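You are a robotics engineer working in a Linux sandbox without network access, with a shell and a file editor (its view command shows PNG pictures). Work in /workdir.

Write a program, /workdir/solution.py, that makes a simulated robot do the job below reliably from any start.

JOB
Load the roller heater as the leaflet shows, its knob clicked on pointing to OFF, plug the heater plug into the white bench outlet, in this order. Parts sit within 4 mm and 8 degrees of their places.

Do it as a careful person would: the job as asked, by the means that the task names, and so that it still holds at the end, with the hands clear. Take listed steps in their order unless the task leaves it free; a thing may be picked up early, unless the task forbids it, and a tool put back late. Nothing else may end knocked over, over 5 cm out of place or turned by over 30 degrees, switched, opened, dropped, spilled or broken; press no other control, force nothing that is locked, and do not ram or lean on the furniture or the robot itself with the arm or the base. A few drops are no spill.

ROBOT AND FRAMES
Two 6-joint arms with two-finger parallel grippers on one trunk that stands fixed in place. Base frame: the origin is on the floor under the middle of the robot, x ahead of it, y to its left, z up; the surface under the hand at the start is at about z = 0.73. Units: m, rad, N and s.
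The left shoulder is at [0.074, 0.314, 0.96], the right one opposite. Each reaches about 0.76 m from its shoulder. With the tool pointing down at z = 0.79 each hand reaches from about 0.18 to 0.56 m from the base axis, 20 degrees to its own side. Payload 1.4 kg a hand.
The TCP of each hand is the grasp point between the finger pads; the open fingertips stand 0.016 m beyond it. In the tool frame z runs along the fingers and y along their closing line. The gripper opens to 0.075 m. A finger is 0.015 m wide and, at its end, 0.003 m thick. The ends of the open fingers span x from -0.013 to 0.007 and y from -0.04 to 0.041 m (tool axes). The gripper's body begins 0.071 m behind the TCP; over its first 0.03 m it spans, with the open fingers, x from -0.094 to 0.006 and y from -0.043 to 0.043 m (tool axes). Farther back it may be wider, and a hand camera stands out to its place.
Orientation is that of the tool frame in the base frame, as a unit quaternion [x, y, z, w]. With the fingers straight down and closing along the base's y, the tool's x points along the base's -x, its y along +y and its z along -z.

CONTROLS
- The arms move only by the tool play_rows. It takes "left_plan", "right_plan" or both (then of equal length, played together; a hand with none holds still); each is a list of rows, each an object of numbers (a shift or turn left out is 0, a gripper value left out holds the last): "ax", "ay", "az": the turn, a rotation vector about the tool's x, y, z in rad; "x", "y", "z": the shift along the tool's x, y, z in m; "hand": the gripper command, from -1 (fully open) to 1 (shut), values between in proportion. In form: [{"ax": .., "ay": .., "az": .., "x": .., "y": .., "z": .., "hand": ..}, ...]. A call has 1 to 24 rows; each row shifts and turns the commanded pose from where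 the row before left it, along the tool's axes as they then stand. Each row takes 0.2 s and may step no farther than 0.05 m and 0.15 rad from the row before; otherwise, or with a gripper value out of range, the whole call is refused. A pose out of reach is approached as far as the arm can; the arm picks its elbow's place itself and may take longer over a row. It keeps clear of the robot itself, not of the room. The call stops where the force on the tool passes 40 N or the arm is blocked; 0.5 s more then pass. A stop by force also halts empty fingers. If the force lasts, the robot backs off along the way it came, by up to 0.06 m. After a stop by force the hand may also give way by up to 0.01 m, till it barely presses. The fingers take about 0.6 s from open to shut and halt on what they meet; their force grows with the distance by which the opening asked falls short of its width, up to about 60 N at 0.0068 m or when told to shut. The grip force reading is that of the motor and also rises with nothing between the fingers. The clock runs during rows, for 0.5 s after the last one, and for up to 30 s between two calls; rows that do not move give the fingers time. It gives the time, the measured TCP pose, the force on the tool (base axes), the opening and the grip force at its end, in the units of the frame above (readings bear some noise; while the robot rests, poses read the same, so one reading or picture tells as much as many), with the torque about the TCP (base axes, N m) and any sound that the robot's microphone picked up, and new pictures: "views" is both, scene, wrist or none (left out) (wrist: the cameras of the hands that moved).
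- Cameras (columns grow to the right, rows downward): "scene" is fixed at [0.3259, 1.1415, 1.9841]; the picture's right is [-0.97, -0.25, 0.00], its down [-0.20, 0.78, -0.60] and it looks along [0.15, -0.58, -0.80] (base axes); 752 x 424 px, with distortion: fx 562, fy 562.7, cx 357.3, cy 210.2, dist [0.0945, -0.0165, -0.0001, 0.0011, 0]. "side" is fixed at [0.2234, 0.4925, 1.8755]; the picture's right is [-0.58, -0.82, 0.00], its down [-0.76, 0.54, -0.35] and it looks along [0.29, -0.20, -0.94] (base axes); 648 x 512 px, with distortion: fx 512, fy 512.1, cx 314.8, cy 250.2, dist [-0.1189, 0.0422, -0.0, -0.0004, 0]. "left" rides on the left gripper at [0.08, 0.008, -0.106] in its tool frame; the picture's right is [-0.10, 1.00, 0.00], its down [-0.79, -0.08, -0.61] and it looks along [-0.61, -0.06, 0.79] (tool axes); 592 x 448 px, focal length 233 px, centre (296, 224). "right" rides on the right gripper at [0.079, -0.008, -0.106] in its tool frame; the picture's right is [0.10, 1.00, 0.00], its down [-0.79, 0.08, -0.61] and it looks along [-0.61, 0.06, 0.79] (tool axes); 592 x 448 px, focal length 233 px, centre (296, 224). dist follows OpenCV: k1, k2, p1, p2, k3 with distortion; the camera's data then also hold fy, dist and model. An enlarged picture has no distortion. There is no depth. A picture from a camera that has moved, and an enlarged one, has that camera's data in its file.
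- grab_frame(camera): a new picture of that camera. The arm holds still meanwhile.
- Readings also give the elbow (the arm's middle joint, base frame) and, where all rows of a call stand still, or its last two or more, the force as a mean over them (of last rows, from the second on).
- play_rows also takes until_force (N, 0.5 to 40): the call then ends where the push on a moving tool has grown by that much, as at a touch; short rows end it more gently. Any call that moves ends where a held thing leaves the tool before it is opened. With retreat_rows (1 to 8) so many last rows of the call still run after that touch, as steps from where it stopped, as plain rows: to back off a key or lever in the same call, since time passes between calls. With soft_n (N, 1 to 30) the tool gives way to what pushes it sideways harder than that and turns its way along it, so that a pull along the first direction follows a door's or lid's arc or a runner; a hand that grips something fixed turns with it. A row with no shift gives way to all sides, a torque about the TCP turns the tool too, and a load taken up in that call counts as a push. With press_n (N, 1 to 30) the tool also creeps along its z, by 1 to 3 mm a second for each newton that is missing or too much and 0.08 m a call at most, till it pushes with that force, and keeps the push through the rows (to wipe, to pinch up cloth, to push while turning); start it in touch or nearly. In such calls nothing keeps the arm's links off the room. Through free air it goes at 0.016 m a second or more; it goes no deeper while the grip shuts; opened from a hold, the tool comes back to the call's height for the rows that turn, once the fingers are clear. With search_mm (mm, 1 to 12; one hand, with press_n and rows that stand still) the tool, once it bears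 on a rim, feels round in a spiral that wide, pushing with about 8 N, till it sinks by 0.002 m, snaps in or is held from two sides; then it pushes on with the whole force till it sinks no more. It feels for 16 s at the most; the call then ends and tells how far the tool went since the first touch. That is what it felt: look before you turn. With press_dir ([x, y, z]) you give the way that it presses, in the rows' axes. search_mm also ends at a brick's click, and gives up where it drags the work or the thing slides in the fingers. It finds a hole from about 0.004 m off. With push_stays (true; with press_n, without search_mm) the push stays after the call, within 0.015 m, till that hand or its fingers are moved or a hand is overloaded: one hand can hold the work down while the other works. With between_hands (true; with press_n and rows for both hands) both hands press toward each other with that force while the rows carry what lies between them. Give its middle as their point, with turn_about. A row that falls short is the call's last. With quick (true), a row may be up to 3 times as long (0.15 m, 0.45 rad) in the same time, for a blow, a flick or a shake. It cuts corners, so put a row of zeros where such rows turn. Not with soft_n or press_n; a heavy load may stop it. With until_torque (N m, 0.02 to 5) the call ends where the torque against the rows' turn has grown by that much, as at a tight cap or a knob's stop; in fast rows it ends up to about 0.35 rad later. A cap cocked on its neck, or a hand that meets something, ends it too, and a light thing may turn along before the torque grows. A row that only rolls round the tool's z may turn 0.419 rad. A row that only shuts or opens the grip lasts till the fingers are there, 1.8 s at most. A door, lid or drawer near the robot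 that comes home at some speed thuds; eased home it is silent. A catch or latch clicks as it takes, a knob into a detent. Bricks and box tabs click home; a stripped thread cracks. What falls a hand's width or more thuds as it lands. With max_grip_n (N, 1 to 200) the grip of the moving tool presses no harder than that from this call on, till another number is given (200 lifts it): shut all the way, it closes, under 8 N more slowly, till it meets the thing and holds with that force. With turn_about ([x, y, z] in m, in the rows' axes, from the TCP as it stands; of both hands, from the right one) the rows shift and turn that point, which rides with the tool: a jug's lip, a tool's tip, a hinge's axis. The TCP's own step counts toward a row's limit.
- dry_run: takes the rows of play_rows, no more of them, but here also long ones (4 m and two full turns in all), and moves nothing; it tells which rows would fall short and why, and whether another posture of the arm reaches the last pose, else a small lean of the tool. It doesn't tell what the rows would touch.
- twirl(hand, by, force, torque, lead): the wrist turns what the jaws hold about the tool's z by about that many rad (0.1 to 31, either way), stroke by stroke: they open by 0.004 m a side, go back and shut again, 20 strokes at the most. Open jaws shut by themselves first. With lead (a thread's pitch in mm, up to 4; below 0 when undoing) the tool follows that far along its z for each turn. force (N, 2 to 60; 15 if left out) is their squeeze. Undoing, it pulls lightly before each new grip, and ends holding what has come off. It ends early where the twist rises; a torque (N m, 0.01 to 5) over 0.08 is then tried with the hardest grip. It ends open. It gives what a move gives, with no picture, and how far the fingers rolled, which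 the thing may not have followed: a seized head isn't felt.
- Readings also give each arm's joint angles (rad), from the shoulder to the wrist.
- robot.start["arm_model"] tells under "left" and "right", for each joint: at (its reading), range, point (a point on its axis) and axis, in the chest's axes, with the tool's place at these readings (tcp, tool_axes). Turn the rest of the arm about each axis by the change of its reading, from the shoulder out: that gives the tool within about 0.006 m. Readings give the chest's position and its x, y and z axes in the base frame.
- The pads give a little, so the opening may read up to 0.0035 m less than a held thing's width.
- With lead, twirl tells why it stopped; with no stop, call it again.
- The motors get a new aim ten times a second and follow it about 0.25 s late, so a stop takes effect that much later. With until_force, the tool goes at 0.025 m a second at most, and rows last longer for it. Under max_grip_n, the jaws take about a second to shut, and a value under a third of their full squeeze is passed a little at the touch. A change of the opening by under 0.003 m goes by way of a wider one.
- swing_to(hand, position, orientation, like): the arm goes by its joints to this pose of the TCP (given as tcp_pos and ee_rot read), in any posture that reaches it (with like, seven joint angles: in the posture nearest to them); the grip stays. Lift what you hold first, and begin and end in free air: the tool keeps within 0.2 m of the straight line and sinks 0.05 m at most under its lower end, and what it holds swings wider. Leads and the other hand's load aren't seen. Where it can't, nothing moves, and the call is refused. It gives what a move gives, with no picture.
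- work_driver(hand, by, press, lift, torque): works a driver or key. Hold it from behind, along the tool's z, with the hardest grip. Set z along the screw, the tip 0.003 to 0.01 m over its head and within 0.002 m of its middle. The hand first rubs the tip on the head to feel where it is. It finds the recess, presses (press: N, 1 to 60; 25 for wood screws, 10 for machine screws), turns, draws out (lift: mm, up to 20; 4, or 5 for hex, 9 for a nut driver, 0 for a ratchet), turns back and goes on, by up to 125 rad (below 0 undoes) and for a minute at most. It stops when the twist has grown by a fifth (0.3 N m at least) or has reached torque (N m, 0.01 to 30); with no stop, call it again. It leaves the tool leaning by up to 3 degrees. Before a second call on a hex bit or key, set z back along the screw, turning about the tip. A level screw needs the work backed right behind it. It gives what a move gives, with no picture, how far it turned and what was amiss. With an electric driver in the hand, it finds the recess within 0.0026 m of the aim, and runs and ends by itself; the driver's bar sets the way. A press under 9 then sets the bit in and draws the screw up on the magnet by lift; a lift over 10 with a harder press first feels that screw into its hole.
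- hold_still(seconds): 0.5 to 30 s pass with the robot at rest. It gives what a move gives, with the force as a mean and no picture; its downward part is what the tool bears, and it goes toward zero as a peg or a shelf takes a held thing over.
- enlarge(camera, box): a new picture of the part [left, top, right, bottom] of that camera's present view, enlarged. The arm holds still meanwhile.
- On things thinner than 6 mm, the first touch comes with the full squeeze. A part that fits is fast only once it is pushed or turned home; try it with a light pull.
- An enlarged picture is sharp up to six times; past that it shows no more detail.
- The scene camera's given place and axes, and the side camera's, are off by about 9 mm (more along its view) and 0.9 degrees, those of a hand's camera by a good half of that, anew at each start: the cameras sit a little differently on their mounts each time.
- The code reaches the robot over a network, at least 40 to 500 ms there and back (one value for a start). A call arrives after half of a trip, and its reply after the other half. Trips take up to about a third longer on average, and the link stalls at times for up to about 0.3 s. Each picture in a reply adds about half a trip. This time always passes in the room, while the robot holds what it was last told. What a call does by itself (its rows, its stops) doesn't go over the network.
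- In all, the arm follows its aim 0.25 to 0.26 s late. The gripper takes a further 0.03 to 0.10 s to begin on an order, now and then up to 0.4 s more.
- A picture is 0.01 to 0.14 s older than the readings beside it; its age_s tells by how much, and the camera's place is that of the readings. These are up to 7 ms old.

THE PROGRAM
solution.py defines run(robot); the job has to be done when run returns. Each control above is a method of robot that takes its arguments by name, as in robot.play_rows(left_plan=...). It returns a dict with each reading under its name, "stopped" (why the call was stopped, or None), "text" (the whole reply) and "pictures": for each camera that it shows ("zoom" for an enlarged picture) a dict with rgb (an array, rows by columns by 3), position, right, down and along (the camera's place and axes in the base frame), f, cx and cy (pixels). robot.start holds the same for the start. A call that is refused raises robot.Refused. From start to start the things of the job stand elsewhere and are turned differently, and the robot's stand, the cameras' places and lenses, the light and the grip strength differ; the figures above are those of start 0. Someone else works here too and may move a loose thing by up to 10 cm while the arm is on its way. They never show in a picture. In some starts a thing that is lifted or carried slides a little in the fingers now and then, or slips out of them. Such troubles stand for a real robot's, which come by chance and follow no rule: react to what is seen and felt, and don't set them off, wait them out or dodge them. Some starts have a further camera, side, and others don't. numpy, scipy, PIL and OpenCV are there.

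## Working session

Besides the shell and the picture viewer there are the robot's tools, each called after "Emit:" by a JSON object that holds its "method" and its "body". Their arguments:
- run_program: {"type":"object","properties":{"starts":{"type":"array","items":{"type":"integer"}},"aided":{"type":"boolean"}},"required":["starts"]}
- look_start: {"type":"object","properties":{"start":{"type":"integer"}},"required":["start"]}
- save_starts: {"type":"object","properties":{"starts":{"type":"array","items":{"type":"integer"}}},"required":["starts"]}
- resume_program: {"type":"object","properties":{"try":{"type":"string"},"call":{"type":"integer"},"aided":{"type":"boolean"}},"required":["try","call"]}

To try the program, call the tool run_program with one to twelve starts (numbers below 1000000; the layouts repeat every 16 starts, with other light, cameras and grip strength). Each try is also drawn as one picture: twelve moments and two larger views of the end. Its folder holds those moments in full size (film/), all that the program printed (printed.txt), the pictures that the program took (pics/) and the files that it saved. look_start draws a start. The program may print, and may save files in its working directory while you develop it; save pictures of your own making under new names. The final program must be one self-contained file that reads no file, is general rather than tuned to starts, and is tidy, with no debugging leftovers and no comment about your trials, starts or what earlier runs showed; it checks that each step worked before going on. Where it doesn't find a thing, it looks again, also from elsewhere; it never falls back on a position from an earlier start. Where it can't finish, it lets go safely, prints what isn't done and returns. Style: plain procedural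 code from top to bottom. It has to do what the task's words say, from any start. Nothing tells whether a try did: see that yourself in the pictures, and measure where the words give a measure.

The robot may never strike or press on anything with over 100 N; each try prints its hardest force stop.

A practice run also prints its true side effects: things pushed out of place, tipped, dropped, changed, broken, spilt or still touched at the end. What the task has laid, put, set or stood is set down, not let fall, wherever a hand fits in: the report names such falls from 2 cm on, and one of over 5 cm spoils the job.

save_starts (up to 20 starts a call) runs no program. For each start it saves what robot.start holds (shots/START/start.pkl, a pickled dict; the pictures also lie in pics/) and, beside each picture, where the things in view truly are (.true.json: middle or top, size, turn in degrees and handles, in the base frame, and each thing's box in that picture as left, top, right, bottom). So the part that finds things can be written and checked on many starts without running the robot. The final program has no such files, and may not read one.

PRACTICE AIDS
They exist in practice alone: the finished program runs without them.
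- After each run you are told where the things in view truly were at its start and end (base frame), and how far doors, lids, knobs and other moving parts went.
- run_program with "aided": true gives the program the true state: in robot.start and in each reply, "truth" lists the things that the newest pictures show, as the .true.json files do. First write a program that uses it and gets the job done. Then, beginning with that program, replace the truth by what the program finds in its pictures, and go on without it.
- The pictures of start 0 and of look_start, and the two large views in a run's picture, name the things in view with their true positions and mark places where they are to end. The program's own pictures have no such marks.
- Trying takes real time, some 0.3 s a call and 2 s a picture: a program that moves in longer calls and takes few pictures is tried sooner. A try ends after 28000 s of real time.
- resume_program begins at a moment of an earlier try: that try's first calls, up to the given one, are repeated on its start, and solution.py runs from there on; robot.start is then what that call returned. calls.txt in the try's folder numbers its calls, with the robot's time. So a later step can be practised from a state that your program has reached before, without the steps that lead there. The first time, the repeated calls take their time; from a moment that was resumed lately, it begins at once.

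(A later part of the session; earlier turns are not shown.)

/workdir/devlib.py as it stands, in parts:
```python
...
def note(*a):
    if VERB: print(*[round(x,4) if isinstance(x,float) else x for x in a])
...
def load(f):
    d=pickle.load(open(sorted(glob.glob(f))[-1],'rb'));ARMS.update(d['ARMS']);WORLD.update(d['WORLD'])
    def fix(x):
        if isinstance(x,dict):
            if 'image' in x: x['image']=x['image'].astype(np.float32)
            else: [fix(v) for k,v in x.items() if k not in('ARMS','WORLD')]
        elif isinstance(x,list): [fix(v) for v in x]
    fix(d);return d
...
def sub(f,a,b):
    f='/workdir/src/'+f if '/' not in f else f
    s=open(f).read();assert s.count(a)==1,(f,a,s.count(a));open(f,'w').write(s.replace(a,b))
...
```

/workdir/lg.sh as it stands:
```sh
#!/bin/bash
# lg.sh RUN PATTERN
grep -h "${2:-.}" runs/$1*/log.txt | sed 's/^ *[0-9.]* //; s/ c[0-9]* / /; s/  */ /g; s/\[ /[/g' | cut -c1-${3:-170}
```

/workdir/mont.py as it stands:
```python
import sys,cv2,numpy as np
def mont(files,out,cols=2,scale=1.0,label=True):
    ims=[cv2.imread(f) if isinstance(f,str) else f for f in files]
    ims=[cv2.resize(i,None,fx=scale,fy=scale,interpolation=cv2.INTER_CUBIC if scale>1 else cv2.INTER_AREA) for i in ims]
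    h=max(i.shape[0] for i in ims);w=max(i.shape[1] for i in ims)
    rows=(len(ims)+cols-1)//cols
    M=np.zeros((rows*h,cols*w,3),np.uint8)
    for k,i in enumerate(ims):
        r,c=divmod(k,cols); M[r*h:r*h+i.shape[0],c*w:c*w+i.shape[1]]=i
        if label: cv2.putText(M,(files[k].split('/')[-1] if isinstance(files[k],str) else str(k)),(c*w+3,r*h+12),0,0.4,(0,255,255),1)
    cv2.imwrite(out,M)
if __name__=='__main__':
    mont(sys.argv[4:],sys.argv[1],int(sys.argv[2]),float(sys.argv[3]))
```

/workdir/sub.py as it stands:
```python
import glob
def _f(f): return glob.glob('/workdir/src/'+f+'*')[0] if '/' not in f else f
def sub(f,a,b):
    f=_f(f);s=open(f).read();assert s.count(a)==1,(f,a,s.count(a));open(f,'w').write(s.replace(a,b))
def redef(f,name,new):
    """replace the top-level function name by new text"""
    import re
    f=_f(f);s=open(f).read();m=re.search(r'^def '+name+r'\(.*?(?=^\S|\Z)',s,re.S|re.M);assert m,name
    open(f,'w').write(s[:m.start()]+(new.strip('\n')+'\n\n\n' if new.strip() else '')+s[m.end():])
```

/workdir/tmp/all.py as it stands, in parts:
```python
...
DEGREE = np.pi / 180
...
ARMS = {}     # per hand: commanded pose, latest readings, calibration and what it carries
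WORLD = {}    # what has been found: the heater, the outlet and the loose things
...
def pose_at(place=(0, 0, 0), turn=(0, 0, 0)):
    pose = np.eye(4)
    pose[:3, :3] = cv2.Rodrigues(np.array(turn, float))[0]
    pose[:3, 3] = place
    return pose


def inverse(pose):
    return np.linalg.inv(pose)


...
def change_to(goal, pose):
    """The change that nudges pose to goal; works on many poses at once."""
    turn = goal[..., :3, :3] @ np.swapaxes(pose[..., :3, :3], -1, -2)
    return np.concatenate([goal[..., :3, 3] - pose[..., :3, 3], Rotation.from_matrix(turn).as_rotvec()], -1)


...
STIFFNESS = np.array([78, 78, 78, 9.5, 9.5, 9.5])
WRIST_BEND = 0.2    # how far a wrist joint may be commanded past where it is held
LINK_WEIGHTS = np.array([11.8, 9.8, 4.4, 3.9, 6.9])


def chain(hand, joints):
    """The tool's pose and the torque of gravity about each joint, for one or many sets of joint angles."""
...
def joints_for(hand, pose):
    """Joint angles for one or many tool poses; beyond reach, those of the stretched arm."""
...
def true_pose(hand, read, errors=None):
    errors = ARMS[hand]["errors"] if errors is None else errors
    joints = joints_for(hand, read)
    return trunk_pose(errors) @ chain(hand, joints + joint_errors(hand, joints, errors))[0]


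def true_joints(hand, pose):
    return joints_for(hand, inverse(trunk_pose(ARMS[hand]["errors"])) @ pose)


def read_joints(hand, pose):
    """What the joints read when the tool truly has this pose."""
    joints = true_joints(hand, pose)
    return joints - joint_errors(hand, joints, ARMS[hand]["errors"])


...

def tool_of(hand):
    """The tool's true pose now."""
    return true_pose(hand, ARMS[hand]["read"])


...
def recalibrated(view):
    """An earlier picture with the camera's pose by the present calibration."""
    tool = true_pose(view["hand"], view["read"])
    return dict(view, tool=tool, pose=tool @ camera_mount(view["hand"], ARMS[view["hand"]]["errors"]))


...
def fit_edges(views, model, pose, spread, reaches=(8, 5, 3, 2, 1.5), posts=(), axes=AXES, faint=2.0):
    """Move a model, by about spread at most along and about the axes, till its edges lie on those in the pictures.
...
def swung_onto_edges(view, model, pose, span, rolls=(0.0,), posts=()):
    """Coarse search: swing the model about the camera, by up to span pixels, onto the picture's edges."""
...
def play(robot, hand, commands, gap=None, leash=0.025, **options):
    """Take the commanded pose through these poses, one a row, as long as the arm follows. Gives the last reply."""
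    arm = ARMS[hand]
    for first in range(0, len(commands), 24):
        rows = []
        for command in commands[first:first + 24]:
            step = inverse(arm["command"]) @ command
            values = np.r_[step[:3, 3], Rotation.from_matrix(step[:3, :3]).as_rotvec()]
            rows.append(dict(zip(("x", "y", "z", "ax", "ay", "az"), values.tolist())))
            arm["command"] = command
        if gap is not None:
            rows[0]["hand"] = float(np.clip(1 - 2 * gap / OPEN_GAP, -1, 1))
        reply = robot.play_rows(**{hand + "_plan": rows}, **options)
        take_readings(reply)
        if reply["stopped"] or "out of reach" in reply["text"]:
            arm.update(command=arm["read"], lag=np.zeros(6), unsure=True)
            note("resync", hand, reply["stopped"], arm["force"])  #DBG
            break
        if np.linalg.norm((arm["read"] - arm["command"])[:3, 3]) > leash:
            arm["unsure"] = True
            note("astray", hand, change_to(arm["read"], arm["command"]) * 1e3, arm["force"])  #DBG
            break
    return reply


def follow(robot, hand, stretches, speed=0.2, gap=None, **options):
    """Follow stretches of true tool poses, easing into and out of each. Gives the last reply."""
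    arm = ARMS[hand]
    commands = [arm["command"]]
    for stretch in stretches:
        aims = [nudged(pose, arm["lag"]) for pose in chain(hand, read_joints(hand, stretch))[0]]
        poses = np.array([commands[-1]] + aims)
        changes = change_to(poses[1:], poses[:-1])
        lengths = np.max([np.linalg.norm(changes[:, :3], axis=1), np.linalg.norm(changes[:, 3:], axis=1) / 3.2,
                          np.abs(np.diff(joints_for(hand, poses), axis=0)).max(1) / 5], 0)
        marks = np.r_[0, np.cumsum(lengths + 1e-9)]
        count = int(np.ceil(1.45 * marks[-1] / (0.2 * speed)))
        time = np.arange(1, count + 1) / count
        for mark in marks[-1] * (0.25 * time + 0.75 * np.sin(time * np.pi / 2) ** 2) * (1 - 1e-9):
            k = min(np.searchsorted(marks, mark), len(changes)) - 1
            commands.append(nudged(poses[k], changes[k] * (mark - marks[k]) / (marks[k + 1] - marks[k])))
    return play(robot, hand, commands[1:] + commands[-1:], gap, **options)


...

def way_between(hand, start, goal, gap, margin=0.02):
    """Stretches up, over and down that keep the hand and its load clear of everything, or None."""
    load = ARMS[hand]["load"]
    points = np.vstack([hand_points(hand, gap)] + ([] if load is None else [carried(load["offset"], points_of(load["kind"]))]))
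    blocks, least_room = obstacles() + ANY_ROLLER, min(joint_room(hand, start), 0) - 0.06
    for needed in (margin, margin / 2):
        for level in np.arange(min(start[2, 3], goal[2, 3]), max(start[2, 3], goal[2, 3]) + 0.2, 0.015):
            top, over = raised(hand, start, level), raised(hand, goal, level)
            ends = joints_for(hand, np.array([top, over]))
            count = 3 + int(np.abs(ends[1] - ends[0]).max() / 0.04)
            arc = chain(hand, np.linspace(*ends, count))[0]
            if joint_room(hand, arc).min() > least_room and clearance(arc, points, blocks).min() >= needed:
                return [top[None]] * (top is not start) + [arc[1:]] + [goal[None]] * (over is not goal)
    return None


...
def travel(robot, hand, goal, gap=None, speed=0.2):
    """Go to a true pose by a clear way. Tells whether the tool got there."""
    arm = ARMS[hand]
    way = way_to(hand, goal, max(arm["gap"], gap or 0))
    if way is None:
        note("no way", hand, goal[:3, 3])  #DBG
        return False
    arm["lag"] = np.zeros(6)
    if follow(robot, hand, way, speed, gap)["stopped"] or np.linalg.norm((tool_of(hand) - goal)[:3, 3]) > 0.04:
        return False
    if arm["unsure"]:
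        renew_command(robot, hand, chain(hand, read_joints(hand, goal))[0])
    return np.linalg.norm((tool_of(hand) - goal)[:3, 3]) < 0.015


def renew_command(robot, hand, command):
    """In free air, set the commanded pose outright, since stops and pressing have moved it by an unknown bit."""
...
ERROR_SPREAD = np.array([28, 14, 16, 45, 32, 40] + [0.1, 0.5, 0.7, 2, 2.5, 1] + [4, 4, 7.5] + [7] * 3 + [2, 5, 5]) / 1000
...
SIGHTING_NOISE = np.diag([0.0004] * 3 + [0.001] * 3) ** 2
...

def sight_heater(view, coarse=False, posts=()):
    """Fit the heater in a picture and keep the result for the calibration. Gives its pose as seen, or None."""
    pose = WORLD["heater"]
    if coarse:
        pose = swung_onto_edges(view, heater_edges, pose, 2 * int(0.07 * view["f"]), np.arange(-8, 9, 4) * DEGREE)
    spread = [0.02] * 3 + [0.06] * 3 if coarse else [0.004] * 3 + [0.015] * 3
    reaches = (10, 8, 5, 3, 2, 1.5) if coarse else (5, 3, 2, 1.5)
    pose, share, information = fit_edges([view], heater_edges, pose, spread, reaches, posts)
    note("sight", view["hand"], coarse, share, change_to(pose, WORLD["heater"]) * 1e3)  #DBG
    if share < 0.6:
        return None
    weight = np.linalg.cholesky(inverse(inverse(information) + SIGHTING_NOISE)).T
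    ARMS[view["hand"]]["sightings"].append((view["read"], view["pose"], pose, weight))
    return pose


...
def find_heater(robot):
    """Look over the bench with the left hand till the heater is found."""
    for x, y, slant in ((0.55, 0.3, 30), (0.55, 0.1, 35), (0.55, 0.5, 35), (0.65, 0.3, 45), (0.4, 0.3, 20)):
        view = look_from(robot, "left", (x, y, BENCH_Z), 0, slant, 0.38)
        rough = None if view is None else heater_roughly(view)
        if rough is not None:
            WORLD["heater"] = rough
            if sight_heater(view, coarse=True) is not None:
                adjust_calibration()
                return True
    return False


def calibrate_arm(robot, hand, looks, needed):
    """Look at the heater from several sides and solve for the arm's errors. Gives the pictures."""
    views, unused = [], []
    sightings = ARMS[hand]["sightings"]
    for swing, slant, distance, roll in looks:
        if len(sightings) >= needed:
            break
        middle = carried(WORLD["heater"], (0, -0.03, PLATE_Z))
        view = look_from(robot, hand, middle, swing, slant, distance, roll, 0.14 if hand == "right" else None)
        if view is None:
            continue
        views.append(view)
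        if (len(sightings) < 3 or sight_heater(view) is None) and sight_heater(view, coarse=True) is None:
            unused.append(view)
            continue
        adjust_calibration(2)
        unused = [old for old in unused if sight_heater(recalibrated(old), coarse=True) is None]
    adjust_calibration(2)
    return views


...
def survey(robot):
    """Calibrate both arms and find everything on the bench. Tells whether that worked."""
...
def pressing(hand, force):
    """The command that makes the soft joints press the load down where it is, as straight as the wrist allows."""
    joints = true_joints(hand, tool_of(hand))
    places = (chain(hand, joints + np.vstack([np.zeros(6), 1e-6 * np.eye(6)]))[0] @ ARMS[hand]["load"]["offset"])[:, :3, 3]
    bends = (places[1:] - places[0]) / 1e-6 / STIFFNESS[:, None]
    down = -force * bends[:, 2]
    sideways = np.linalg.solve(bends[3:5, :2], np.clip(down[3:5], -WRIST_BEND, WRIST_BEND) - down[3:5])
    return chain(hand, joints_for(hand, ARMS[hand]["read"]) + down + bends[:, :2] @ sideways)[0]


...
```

View /workdir/tmp/a.png

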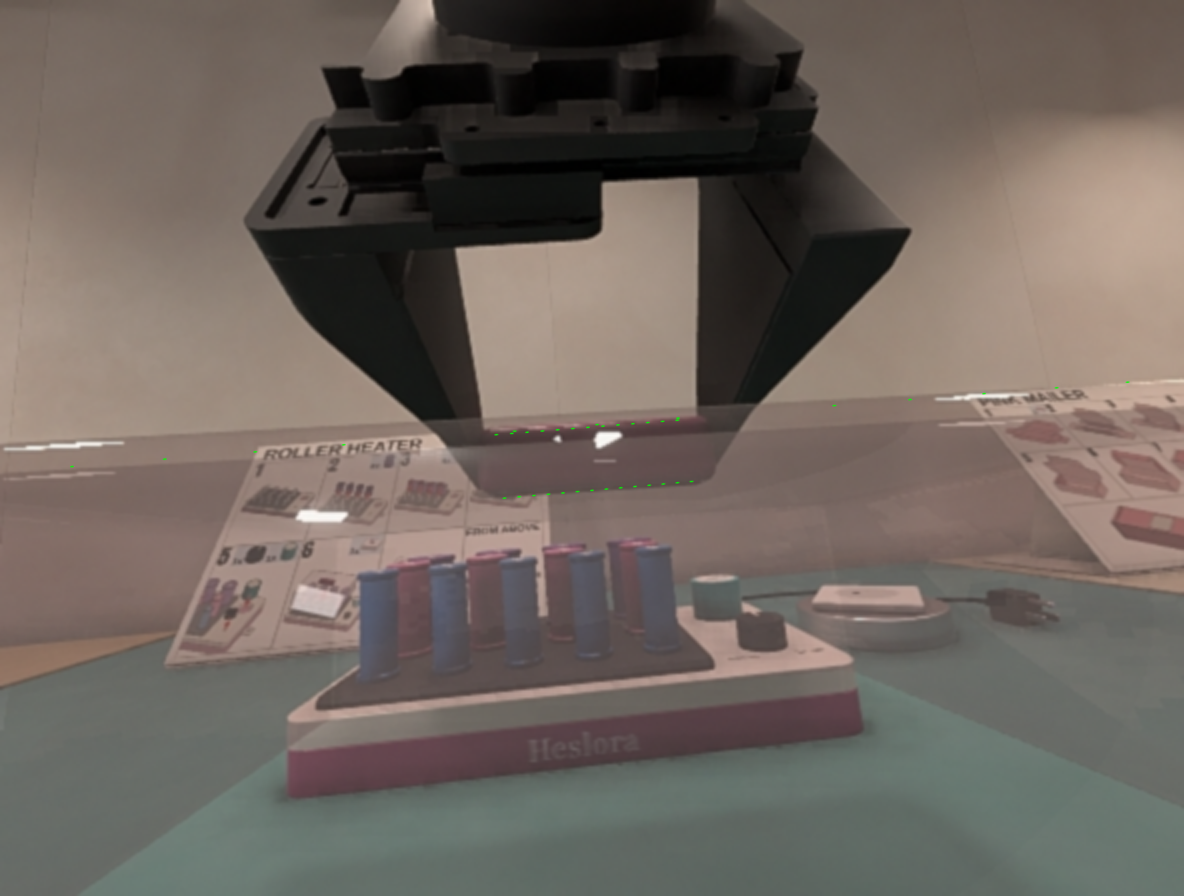

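```bash
cd /workdir && cat > t47.py <<'EOF'
exec(open('devlib.py').read())
VERB=False
for f in sorted(glob.glob('runs/02[079]*/d*load.pkl')):
    d=pickle.load(open(f,'rb'))
    if d['kind'] not in('cover',) and not f.endswith('0_load.pkl'): continue
    ARMS.update(d['ARMS']);WORLD.update(d['WORLD']);h=d['view']['hand'];a=ARMS[h]
    if a['load'] is None: continue
    j=joints_for(h,a['read']);dq=j-joints_for(h,a['command'])
    places=(chain(h,j+np.vstack([np.zeros(6),1e-6*np.eye(6)]))[0]@a['load']['offset']@pose_at((0,0,.05)))[:,:3,3]
    b=-((places[1:]-places[0])/1e-6/STIFFNESS[:,None])[:,2]
    print(f[5:28],d['kind'],(dq*1e3).round(),(b*1e3).round(),'w %.2f'%(dq@b/(b@b)),((a['read']-a['command'])[:3,3]*1e3).round())
EOF
python t47.py | sort -k2,2 | cut -c1-150 | grep -v 'medium\|small' | head -50
```

```text
020_start1/d0504_load.p cover [-10.   3.  -5.  39.  17.  -4.] [-0.  4. -5. 18.  4. -0.] w 2.14 [ -7.  -4. -10.]
020_start1/d0520_load.p cover [  4.  -5. -28.   8.  -2.   6.] [-0.  7. -4. 10.  2. -0.] w 1.01 [-8.  0. -8.]
020_start13/d0435_load. cover [  6.  13. -13.  19.  -4.   2.] [-0.  6. -5. 13.  2.  0.] w 1.56 [ -7.   2. -12.]
020_start6/d0551_load.p cover [-6.  1.  1. 44.  8. -3.] [-0.  4. -5. 15.  1. -0.] w 2.53 [-8. -1. -6.]
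020_start6/d0566_load.p cover [  4.   0. -24.   7.  -6.   5.] [-0.  7. -5. 11.  0. -0.] w 1.02 [ -7.   2. -10.]
027_start210/d0430_load cover [-11.  17. -19.   1.  15.  -8.] [-0.  4. -5. 15.  2.  0.] w 0.75 [ -8.  -2. -13.]
027_start210/d0448_load cover [  1.  -4. -45. -19.  -4.   2.] [-0.  7. -5. 11.  1.  0.] w -0.15 [ -6.   0. -12.]
027_start210/d0453_load cover [-12.  10. -20.  -8.  12.  -5.] [-0.  4. -4. 11.  1.  0.] w 0.35 [-5. -3. -9.]
027_start210/d0470_load cover [  3.  -9. -51. -19.   2.   2.] [-0.  7. -5. 11.  1.  0.] w -0.19 [ -7.   3. -12.]
027_start214/d0409_load cover [-10.  10. -21.   4.  11.  -7.] [-0.  4. -5. 15.  1. -0.] w 0.79 [ -8.  -2. -11.]
027_start214/d0428_load cover [  0.  -1. -35.  -5.   2.  -0.] [-0.  7. -5. 11. -0. -0.] w 0.53 [ -7.   1. -11.]
029_start224/d0541_load cover [-6.  5. -5. 45.  9.  0.] [-0.  4. -4. 18.  3.  1.] w 2.43 [ -9.  -2. -11.]
029_start224/d0559_load cover [ 3. 11. -3. 28. -3.  1.] [-0.  7. -4.  8.  2.  0.] w 2.33 [-7.  1. -9.]
029_start224/d0563_load cover [ 2. 11. -2. 31. -1.  1.] [-0.  7. -4.  8.  2.  0.] w 2.50 [-8.  0. -9.]
029_start227/d0402_load cover [  3.  -2. -23.  14.   9.  -5.] [-0.  6. -5. 16.  3.  0.] w 1.09 [ -9.   1. -11.]
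029_start228/d0436_load cover [  5.   4. -17.  24.  -8.   1.] [-0.  7. -5. 18.  2.  0.] w 1.29 [ -9.   1. -13.]
029_start234/d0442_load cover [ -5.   2. -19.   9.  26.  -9.] [-0.  5. -4. 18.  7.  0.] w 1.10 [ -5.   4. -10.]
029_start234/d0464_load cover [-11.   2. -18.   0.   8. -16.] [-0.  4. -4. 11.  1.  0.] w 0.64 [-6. -3. -6.]
029_start234/d0481_load cover [ -6. -10. -40.  -5.   9.  -7.] [-0.  7. -4. 10.  2.  0.] w 0.45 [-7. -4. -8.]
020_start1/d0420_load.p knob [  1.  -6.  -5. -12.   1.   5.] [-0.  6. -3.  3.  1. -0.] w -0.89 [2. 0. 2.]
020_start6/d0410_load.p knob [-1.  6. -0. -1.  2.  1.] [-0.  4. -3.  4.  0. -0.] w 0.50 [-1. -0. -2.]
029_start227/d0360_load knob [  1. -17. -11.  -7.  -2.  -2.] [-0.  5. -3.  5.  0.  0.] w -1.45 [ 1. -0.  5.]
020_start14/d0110_load. large [ 1. -6. -1.  9. -3. -1.] [-0.  7. -5. 12.  0.  0.] w 0.32 [-2.  1.  2.]
029_start228/d0180_load large [ -2. -12.  -6.   7.   3.  -1.] [-0.  7. -5. 14.  4.  0.] w 0.19 [-2. -1.  4.]
020_start6/d0590_load.p plug [-7. 21.  6.  3. -1.  3.] [-0.  7. -5. 29.  0.  2.] w 0.23 [ 3. -2. -9.]
029_start224/d0600_load plug [ -8.   3.  -3.  18. -20.   3.] [-0.  7. -5. 29.  0.  2.] w 0.61 [ 3. -8. -7.]
020_start6/d0530_load.p pot [ 3. -6. -0.  8. -5. -1.] [-0.  7. -5. 13. -4. -0.] w 0.29 [-0.  1.  2.]
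```

```bash
cd /workdir && cat > tmp/e4.py <<'EOF'
exec(open('sub.py').read())
sub('20','''def tool_of(hand):''','''def bends_at(hand, joints, offset):
    """How far each soft joint gives way to one newton along each axis, at a place that rides with the tool."""
    places = (chain(hand, joints[..., None, :] + np.vstack([np.zeros(6), 1e-6 * np.eye(6)]))[0] @ offset)[..., :3, 3]
    return (places[..., 1:, :] - places[..., :1, :]) / 1e-6 / STIFFNESS[:, None]


def weight_in(hand):
    load = ARMS[hand]["load"]
    return COVER_WEIGHT if load is not None and load["kind"] == "cover" else 0.0


def command_for(hand, pose):
    """The command that brings the tool truly to one or many poses, with the load that it carries."""
    joints = read_joints(hand, pose)
    if weight_in(hand):
        joints = joints + weight_in(hand) * bends_at(hand, joints, ARMS[hand]["load"]["offset"])[..., 2]
    return chain(hand, joints)[0]


def tool_of(hand):''')
sub('20','''LINK_WEIGHTS = np.array([11.8, 9.8, 4.4, 3.9, 6.9])
''','''LINK_WEIGHTS = np.array([11.8, 9.8, 4.4, 3.9, 6.9])
COVER_WEIGHT = 1.4    # newtons; the other things are too light to bend the arm
''')
sub('35','for pose in chain(hand, read_joints(hand, stretch))[0]]','for pose in command_for(hand, stretch)]')
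sub('35','renew_command(robot, hand, chain(hand, read_joints(hand, goal))[0])','renew_command(robot, hand, command_for(hand, goal))')
sub('35','''[:3, 3]) > leash:''','''[:3, 3]) > leash + 0.012 * weight_in(hand):''')
sub('35','''    return np.linalg.norm((tool_of(hand) - goal)[:3, 3]) < 0.015
''','''    return np.linalg.norm((tool_of(hand) - goal)[:3, 3]) < 0.02
''')
sub('35','''def way_between(hand, start, goal, gap, margin=0.02):''','''def way_between(hand, start, goal, gap):''')
sub('35','''    for needed in (margin, margin / 2):''','''    for needed in (0.029, 0.02, 0.01)[not weight_in(hand):]:''')
sub('60','''    joints = true_joints(hand, tool_of(hand))
    places = (chain(hand, joints + np.vstack([np.zeros(6), 1e-6 * np.eye(6)]))[0] @ ARMS[hand]["load"]["offset"])[:, :3, 3]
    bends = (places[1:] - places[0]) / 1e-6 / STIFFNESS[:, None]
''','''    bends = bends_at(hand, true_joints(hand, tool_of(hand)), ARMS[hand]["load"]["offset"])
''')
redef('40','sight_heater','''
def heater_guesses(view):
    """Where the heater should seem to stand, and where it would if one of the arm's joints were far off."""
    errors = ARMS[view["hand"]]["errors"]
    changes = [0 * errors] + [size * np.diag(ERROR_SPREAD)[joint] for joint in (3, 4, 0) for size in (2, -2)]
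    return [view["tool"] @ inverse(true_pose(view["hand"], view["read"], errors + change)) @ WORLD["heater"]
            for change in changes]


def sight_heater(view, coarse=False):
    """Fit the heater in a picture and keep the result for the calibration. Tells whether it was found."""
    spread = [0.02] * 3 + [0.06] * 3 if coarse else [0.004] * 3 + [0.015] * 3
    reaches = (10, 8, 5, 3, 2, 1.5) if coarse else (5, 3, 2, 1.5)
    for pose in heater_guesses(view)[:None if coarse else 1]:
        if coarse:
            pose = swung_onto_edges(view, heater_edges, pose, 2 * int(0.07 * view["f"]), np.arange(-8, 9, 4) * DEGREE)
        pose, share, information = fit_edges([view], heater_edges, pose, spread, reaches)
        note("sight", view["hand"], coarse, share, change_to(pose, WORLD["heater"]) * 1e3)  #DBG
        if share >= 0.6:
            weight = np.linalg.cholesky(inverse(inverse(information) + SIGHTING_NOISE)).T
            ARMS[view["hand"]]["sightings"].append((view["read"], view["pose"], pose, weight))
            return True
    return False
''')
sub('45','if sight_heater(view, coarse=True) is not None:','if sight_heater(view, coarse=True):')
sub('45','if (len(sightings) < 3 or sight_heater(view) is None) and sight_heater(view, coarse=True) is None:','if not (len(sightings) >= 3 and sight_heater(view) or sight_heater(view, coarse=True)):')
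sub('45','if sight_heater(recalibrated(old), coarse=True) is None]','if not sight_heater(recalibrated(old), coarse=True)]')
EOF
python tmp/e4.py; grep -n "way_between(" src/*; cat > t45.py <<'EOF'
exec(open('devlib.py').read())
d=load('runs/029_start232/d*survey.pkl');V=[v for v in d['views'] if v and v['hand']=='right'][:8]
for v in V:
    t0=time.time();print(sight_heater(v,True),time.time()-t0)
EOF
python t45.py | cut -c1-100;  for r in 029_start224 029_start227; do echo == $r; ./lg.sh $r . 140 | sed -n '/approach right plug/,/outlet/p' | grep -v tool_for | head -62; done
```

```text
src/35_move.py:191:def way_between(hand, start, goal, gap):
src/35_move.py:216:        legs = [way_between(hand, *ends, gap) for ends in zip([start] + stops, stops + [goal])]
sight right True 0.3249 [ 20.686   3.261  27.521  83.073 -70.613 -35.037]
sight right True 0.9528 [ 21.462  33.674  36.668  67.631 -41.761 -42.828]
True 4.303751230239868
sight right True 0.3273 [ 11.79    4.262  10.901  38.503   5.42  -36.682]
sight right True 0.8688 [ 19.805  24.111  24.453  40.593 -34.374 -37.45 ]
True 3.8998448848724365
sight right True 0.2651 [ 13.189  -7.531  18.519  28.358 -42.825 -50.267]
sight right True 0.8476 [ 14.346  22.87   27.591  58.002 -43.8   -42.548]
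True 5.295173406600952
sight right True 0.2438 [  1.304  -3.196  21.943  62.475 -23.189 -59.871]
sight right True 0.8974 [  4.393  32.605  32.309  97.205 -38.15  -36.135]
True 3.69364595413208
sight right True 0.3727 [ 13.79   14.051  34.685  72.515 -28.738  -8.416]
sight right True 0.8235 [ 14.084  17.983  35.217  59.928 -37.978 -38.208]
True 5.061081647872925
sight right True 0.18 [ 16.887  -4.966  13.964  48.058   4.169 -83.713]
sight right True 0.9446 [ 14.96   30.059  33.     74.427 -43.704 -42.108]
True 4.578372001647949
sight right True 0.459 [ 11.29   19.652  27.83   74.11  -50.338 -41.817]
sight right True 0.8903 [ 12.089  24.111  26.711  59.165 -41.242 -40.551]
True 2.6006903648376465
sight right True 0.2061 [  8.259  -2.794  19.003  44.994 -45.498 -26.603]
sight right True 0.872 [ 10.012  26.895  30.045  71.255 -38.351 -41.745]
True 2.415478229522705
== 029_start224
#574 approach right plug [562.91 -134.33 743.8 ] -0.2942 44.9924
#578 hover 0.82 [10.68 -5.16 -2.26]
#580 settle right 0 [-0.5 -2.76 -3.04 0.14 3.04 -1.17]
#581 settle right 1 [-1.24 0.41 -2.99 -2.9 7.69 1.87]
#582 grip 25.4 25.6 [1.19 -0.78 2.51 0.31 -7.37 -1.65]
#582 meeting 0.1138 [0.53 0.01 0.9 ] [0.07 0.97 -0.24]
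#586 load 0.5833 [-0.91 0.56 -1.56 1.24 -2.36 8.77] 25.4
#590 over 0.6441 [0.59 -2.11 -2.82 1.83 6.54 -12.15]
#593 over 0.7077 [0.49 -2.27 -3.58 7.99 9.09 -16.7 ]
#594 settle left 0 [-7.35 -10.81 -11.37 14.6 22.14 -20.8 ]
#594 taken left 47.7 [0.1 -2.5 -0.3] [1.5 3.2 0.9]
#597 meeting 0.1138 [0.53 0.01 0.9 ] [0.07 0.97 -0.24]
#600 load 0.5902 [-0.2 0.1 0.4 8.25 -4.46 0.75] 25.4
#604 over 0.6667 [0.3 -2.83 -2.75 5. 14.78 -19.09]
#607 over 0.7077 [0.24 -2.69 -3.17 4.77 15.49 -23.72]
#608 settle left 0 [-8.11 -12.36 -9.73 9.33 14.78 -25.58]
#608 taken left 48.3 [-0.3 -2. 0.7] [-0.5 2.3 0.2]
#611 meeting 0.1138 [0.53 0.01 0.9 ] [0.06 0.97 -0.23]
#614 load 0.5574 [-0.05 0.03 0.1 2.07 -1.31 0.54] 25.4
#618 over 0.7115 [0.32 -2.73 -2.64 4.84 12.36 -17.63]
#621 over 0.7231 [0.16 -2.59 -2.98 5.09 12.67 -25.93]
#622 settle left 0 [-7.12 -12.2 -9.19 8.81 14.3 -23.78]
#622 taken left 48.1 [-0.2 -2.9 -0.6] [0.7 3.7 1.2]
#625 meeting 0.1138 [0.53 0.01 0.9 ] [0.06 0.97 -0.23]
#628 load 0.5574 [-0.03 0.01 0.03 1.25 0.1 0.51] 25.4
#632 over 0.6852 [0.33 -3.1 -2.77 2.98 13.32 -18.68]
#635 over 0.6923 [-0.05 -2.97 -3.28 3.83 13.94 -25.99]
#636 settle left 0 [-8.17 -11.39 -12.15 15.13 14.19 -22.04]
#636 taken left 48.1 [0.9 -4.4 0.2] [-1.6 3.8 2.4]
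#639 meeting 0.1138 [0.53 0.01 0.9 ] [0.06 0.97 -0.23]
#642 load 0.5738 [-0.03 -0.03 -0.03 -2.39 1.91 -0.78] 25.4
#646 over 0.6923 [0.23 -2.64 -2.7 7.19 11.33 -18.85]
#649 over 0.7077 [0.3 -3.14 -2.77 5.48 13.9 -23.74]
#650 settle left 0 [-8.53 -11.53 -10.42 17.63 19.41 -25.01]
#650 taken left 48.1 [-0.4 -3. -1. ] [1.6 3.6 1. ]
#653 meeting 0.1138 [0.53 0.01 0.9 ] [0.06 0.97 -0.23]
#656 load 0.5625 [-1. 0.14 1.18 2.43 49.48 -0.78] 25.4
#660 over 0.5763 [0.95 -5.22 -2.45 3.51 10.3 22.53]
#663 over 0.7188 [0.31 -5.06 -2.39 7.74 16.81 23.76]
#664 settle left 0 [-2.28 -2.73 -1.11 0.67 7.78 -5.6 ]
#665 settle left 1 [-0.66 -1.79 0.49 -0.05 3.43 -4.71]
#666 taken right 27.4 [-0.9 -0.9 -1.2] [0.7 0.9 0.6]
#675 load 0.7966 [1.34 -0.34 -0.48 8.7 35.68 -0.39] 27.0
#675 outlet 0.7327 [4.14 3.52 -0.53 3.47 4.68 0.47]
== 029_start227
#413 approach right plug [535.42 -84.41 743.8 ] -0.4479 44.9869
#417 hover 0.8 [1.05 -3.09 -1.54]
#419 settle right 0 [-0.91 -1.34 -3.79 -2.17 6.82 2.72]
#420 settle right 1 [1.32 -0.04 -0.6 0.14 -2.73 -2.03]
#421 grip 25.3 25.6 [-0.38 1.02 0.86 1.03 3.41 4.63]
#421 meeting 0.1081 [0.48 0.07 0.9 ] [0.07 0.97 -0.24]
#425 load 0.7794 [-1.21 0.28 -1.18 -9.76 40.84 3.91] 25.3
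#429 over 0.3469 [-1.11 -2.64 -1.49 1.82 6.53 -1.21]
#429 taken left 47.3 [0.6 0.1 -0.2] [1.2 0.7 -0.6]
#431 text: left hand out of reach, approached as far as the arm can: row 5 (row 5: joint 4 at its end (1 is at the shoulder); short by 0.008
#431 resync left None [2. 0.1 0.4]
#432 renew [0.99 -1.31 -0.32 -5.84 3.07 5.46]
#433 renewed [0.74 -1.4 -1.72 -6.4 4.99 6.56]
#433 meeting 0.1459 [0.47 0.02 0.95] [0.11 0.96 -0.25]
#436 load 0.5636 [0.82 0.6 -0.6 6.7 -53.86 0.49] 25.3
#440 over 0.5833 [-0.42 -1.27 -0.92 0.52 9.92 -6.59]
#443 over 0.7255 [-0.58 -2.27 -2.4 11.76 20.01 -10.72]
#444 settle left 0 [-1.42 -2.33 -3.4 1.96 9.49 -6.79]
#445 settle left 1 [-0.65 -0.76 -1.9 1.68 2.38 -2.24]
#446 taken right 27.4 [0.1 1. -1. ] [-1.2 -0.3 0.1]
#455 load 0.8491 [1.01 -0.26 0.14 8.43 27.17 0.41] 27.1
#455 outlet 0.9082 [-1.9 3.28 -1.47 -2.27 3.11 4.84]
```

```bash
cd /workdir; ls; wc -l src/*; cat src/80_plug*
```

```text
H.pkl
build.py
cal.pkl
cal2.pkl
dev.py
devlib.py
ex
harness.py
hm.py
kin.py
lg.sh
mklay.py
mont.py
old
pics
runs
shots
show.py
solution.py
src
start0
sub.py
summ.py
t1.py
t10.py
t11.py
t12.py
t13.py
t14.py
t15.py
t16.py
t17.py
t18.py
t19.py
t2.py
t20.py
t21.py
t22.py
t23.py
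t24.py
t25.py
t26.py
t27.py
t28.py
t29.py
t3.py
t30.py
t31.py
t32.py
t33.py
t34.py
t35.py
t36.py
t37.py
t38.py
t39.py
t4.py
t40.py
t41.py
t42.py
t43.py
t44.py
t45.py
t46.py
t47.py
t5.py
t6.py
t7.py
t8.py
t9.py
t9b.py
t9c.py
tmp
truth.pkl
vis.py
    96 src/10_base.py
   127 src/20_arm.py
   126 src/25_shapes.py
   310 src/30_vision.py
   263 src/35_move.py
   129 src/40_calib.py
   179 src/42_find.py
   115 src/44_things.py
   126 src/45_survey.py
   137 src/55_plan.py
   264 src/60_handle.py
   116 src/70_jobs.py
   142 src/80_plug.py
    29 src/90_run.py
  2159 total
# ---------------------------------------------------------------- plugging in
# The plug lies with its pins toward the robot, and no grasp that reaches it there can also reach the outlet.
# So one hand lifts it by the pins' end and passes it to the other, which holds it by the cord's end.

def backed(tool, distance):
    return shifted(tool, -distance * tool[..., :3, 2])


def plugging_grasp(hand, offset):
    """The best grasp for plugging in that leaves room for a hand that holds the plug so, and its width."""
    sideways = abs(offset[1, 1]) > 0.7
    heading, pitch = combinations((90, 270) if sideways else (0, 180), np.arange(38, 56, 2))
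    table = grasp_table((0, 0, 0.0188), heading, pitch, 0, 0.0065, 2 * PLUG[0 if sideways else 1], np.abs(pitch - 42) / 20)
    rated = ratings_at(hand, ARMS[other(hand)]["load"], things_of("outlet")[0]["pose"], table["tool"], table["gap"])[1]
    k = (rated[:, 0] - table["dislike"]).argmax()
    return (table["tool"][k], table["width"][k]) if np.isfinite(rated[k, 0]) else (None, None)


def meeting_pose(giver, offset, grasp):
    """A pose of the plug in the air at which both hands are at ease, or None."""
    x, y, z = combinations((0.47, 0.52), (-0.08, -0.03, 0.02, 0.07), (0.9, 0.95))
    turns = tool_pose((0, 0, 0), *(angle * DEGREE for angle in combinations(
        np.arange(-90, 91, 10), np.arange(30, 101, 10), np.arange(-110, 111, 10))))
    poses = np.concatenate([shifted(turns, place) for place in np.c_[x, y, z]]) @ offset
    room = np.ones(len(poses))
    for hand, tool in ((other(giver), grasp), (giver, inverse(offset))):
        for distance in (0, 0.08):
            room = np.minimum(room, joint_room(hand, backed(poses @ tool, distance)))
            poses, room = poses[room > 0.03], room[room > 0.03]
            if not len(room):
                return None
        clear = clearance(poses @ tool, hand_points(hand, 0.045), obstacles())
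        room = np.minimum(room, 20 * (clear - 0.015))
    note("meeting", room.max(), poses[room.argmax()][:3, 3], poses[room.argmax()][:3, 2])  #DBG
    return poses[room.argmax()] if room.max() > 0 else None


def reach_for_plug(robot, taker, plug, grasp):
    """Bring the open fingers round the plug in the other hand, by sight. Tells whether they are there."""
    giver, pose = other(taker), plug["pose"]
    for distance in (0.05, 0.028):
        if not move(robot, taker, backed(pose @ grasp, distance), 0.08):
            return False
        view = look(robot, taker, carried(pose, (0, 0, 0.005)), 0.04)
        mask_hand(view, tool_of(giver), ARMS[giver]["gap"])
        pose, share = fit_thing(view, "plug", pose, [0.004] * 3 + [0.02] * 3, 0.005, plug, enough=0.6)
        dump("over", view=view, pose=pose, kind="plug")  #DBG
        note("over", share, change_to(pose, plug["pose"]) * 1e3)  #DBG
        if share < 0.35 or ARMS[giver]["load"] is None:
            return False
    return settle(robot, taker, pose @ grasp, 0.002, 2, -(pose @ grasp)[:3, 2])


def hand_over(robot, giver):
    """Pass the plug to the other hand."""
    plug, taker = ARMS[giver]["load"], other(giver)
    grasp, width = plugging_grasp(taker, plug["offset"])
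    pose = None if grasp is None else meeting_pose(giver, plug["offset"], grasp)
    if pose is None or not (travel(robot, giver, pose @ inverse(plug["offset"]), speed=0.15) and look_at_load(robot, giver, 0.04)
                            and travel(robot, taker, backed(plug["pose"] @ grasp, 0.08), width + 0.02)):
        return
    leaving = taker
    if reach_for_plug(robot, taker, plug, grasp) and abs(grip(robot, taker, GRIP_FORCE) - width + 0.0005) < 0.003:
        if ARMS[giver]["load"] is plug:
            ARMS[giver]["load"], ARMS[taker]["load"], leaving = None, plug, giver
            plug.update(offset=inverse(grasp), width=ARMS[taker]["gap"])
    note("taken", leaving, ARMS[taker]["gap"] * 1e3, ARMS[giver]["force"], ARMS[taker]["force"])  #DBG
    set_gap(robot, leaving, width + 0.02)
    move(robot, leaving, backed(tool_of(leaving), 0.08))
    park(robot, leaving)


def outlet_in(view):
    """The outlet's pose as this picture shows it, or None."""
    outlet = things_of("outlet")[0]
    pose, share = fit_thing(view, "outlet", outlet["pose"], [0.003] * 3 + [0.005, 0.005, 0.02], 0.004, enough=0.6)
    dump("outlet", view=view, pose=pose, kind="outlet")  #DBG
    note("outlet", share, change_to(pose, outlet["pose"]) * 1e3)  #DBG
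    return pose if share > 0.5 else None


def push_home(robot, hand):
    """Feel the held plug into the outlet, press it home and let go of it."""
    plug, outlet = ARMS[hand]["load"], things_of("outlet")[0]["pose"]
    grip(robot, hand, 200)
    if not travel(robot, hand, shifted(outlet @ inverse(plug["offset"]), 0.045 * UP), speed=0.15):
        return
    view = look_at_load(robot, hand, 0.066, outlet[:3, 3] + 0.033 * UP)
    seen = None if view is None else outlet_in(view)
    if seen is None:
        return
    tool = seen @ inverse(plug["offset"])
    if not (settle(robot, hand, shifted(tool, (PIN_LENGTH + 0.005) * UP)) and click_in(robot, hand, tool, PIN_LENGTH)):
        move(robot, hand, shifted(tool, 0.045 * UP))
    elif ARMS[hand]["load"] is plug:
        plug.update(pose=seen, state="placed")
        things_of("outlet")[0]["pose"] = seen
        ARMS[hand]["load"] = None
        set_gap(robot, hand, plug["width"] + 0.016)
        move(robot, hand, backed(tool_of(hand), 0.07), 0.08)


def plugged_in(robot, hand):
    """Look from low down whether the plug's dark body reaches down to the white face of the outlet."""
    expected = things_of("outlet")[0]["pose"]
    foot, face = rectangle(-PLUG[0], PLUG[0], -PLUG[1], PLUG[1], 0.004, 0.005, (8, 8)), ring([0, 0, 0], 0.03, 16)
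    for swing in (None, 0, -20):
        view = (look(robot, hand, expected[:3, 3], 0.07) if swing is None
                else look_from(robot, hand, expected[:3, 3], swing, 60, 0.2, 0, 0.07))
        if view is None:
            continue
        outlet, share = fit_or_seek(view, filled_outlet_edges, expected, [0.003] * 3 + [0.01, 0.01, 0.02], 0.004, ())
        front = foot[foot[:, 6:9] @ unit(carried(inverse(outlet), view["pose"][:3, 3])) > 0.4]
        dark, white = (sample(view["image"], project(view, carried(outlet, rows[:, :3]))).mean(1) for rows in (front, face))
        dump("plugged", view=view, pose=outlet, kind="outlet")  #DBG
        note("plugged", share, np.percentile(dark, 80) / np.median(white) if len(dark) else None)  #DBG
        if share > 0.4 and len(dark) and np.percentile(dark, 80) < 0.42 * np.median(white):
            return True
    return False


def plug_in(robot):
    """Put the plug into the outlet. Tells whether that worked."""
    for _ in range(12):
        if ARMS["left"]["load"] is not None:
            push_home(robot, "left")
        elif ARMS["right"]["load"] is not None:
            hand_over(robot, "right")
        elif things_of("plug", "placed"):
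            if plugged_in(robot, "left"):
                return True
            forget(things_of("plug")[0])
        elif not hands_free_and_found(robot, "plug"):
            return False
        else:
            plug = things_of("plug")[0]
            if np.isfinite(best_grasp("right", plug, plug["pose"])["rating"]) or not relay(robot, plug, None):
                take(robot, "right", plug)
        dump("state")  #DBG
    return False
```

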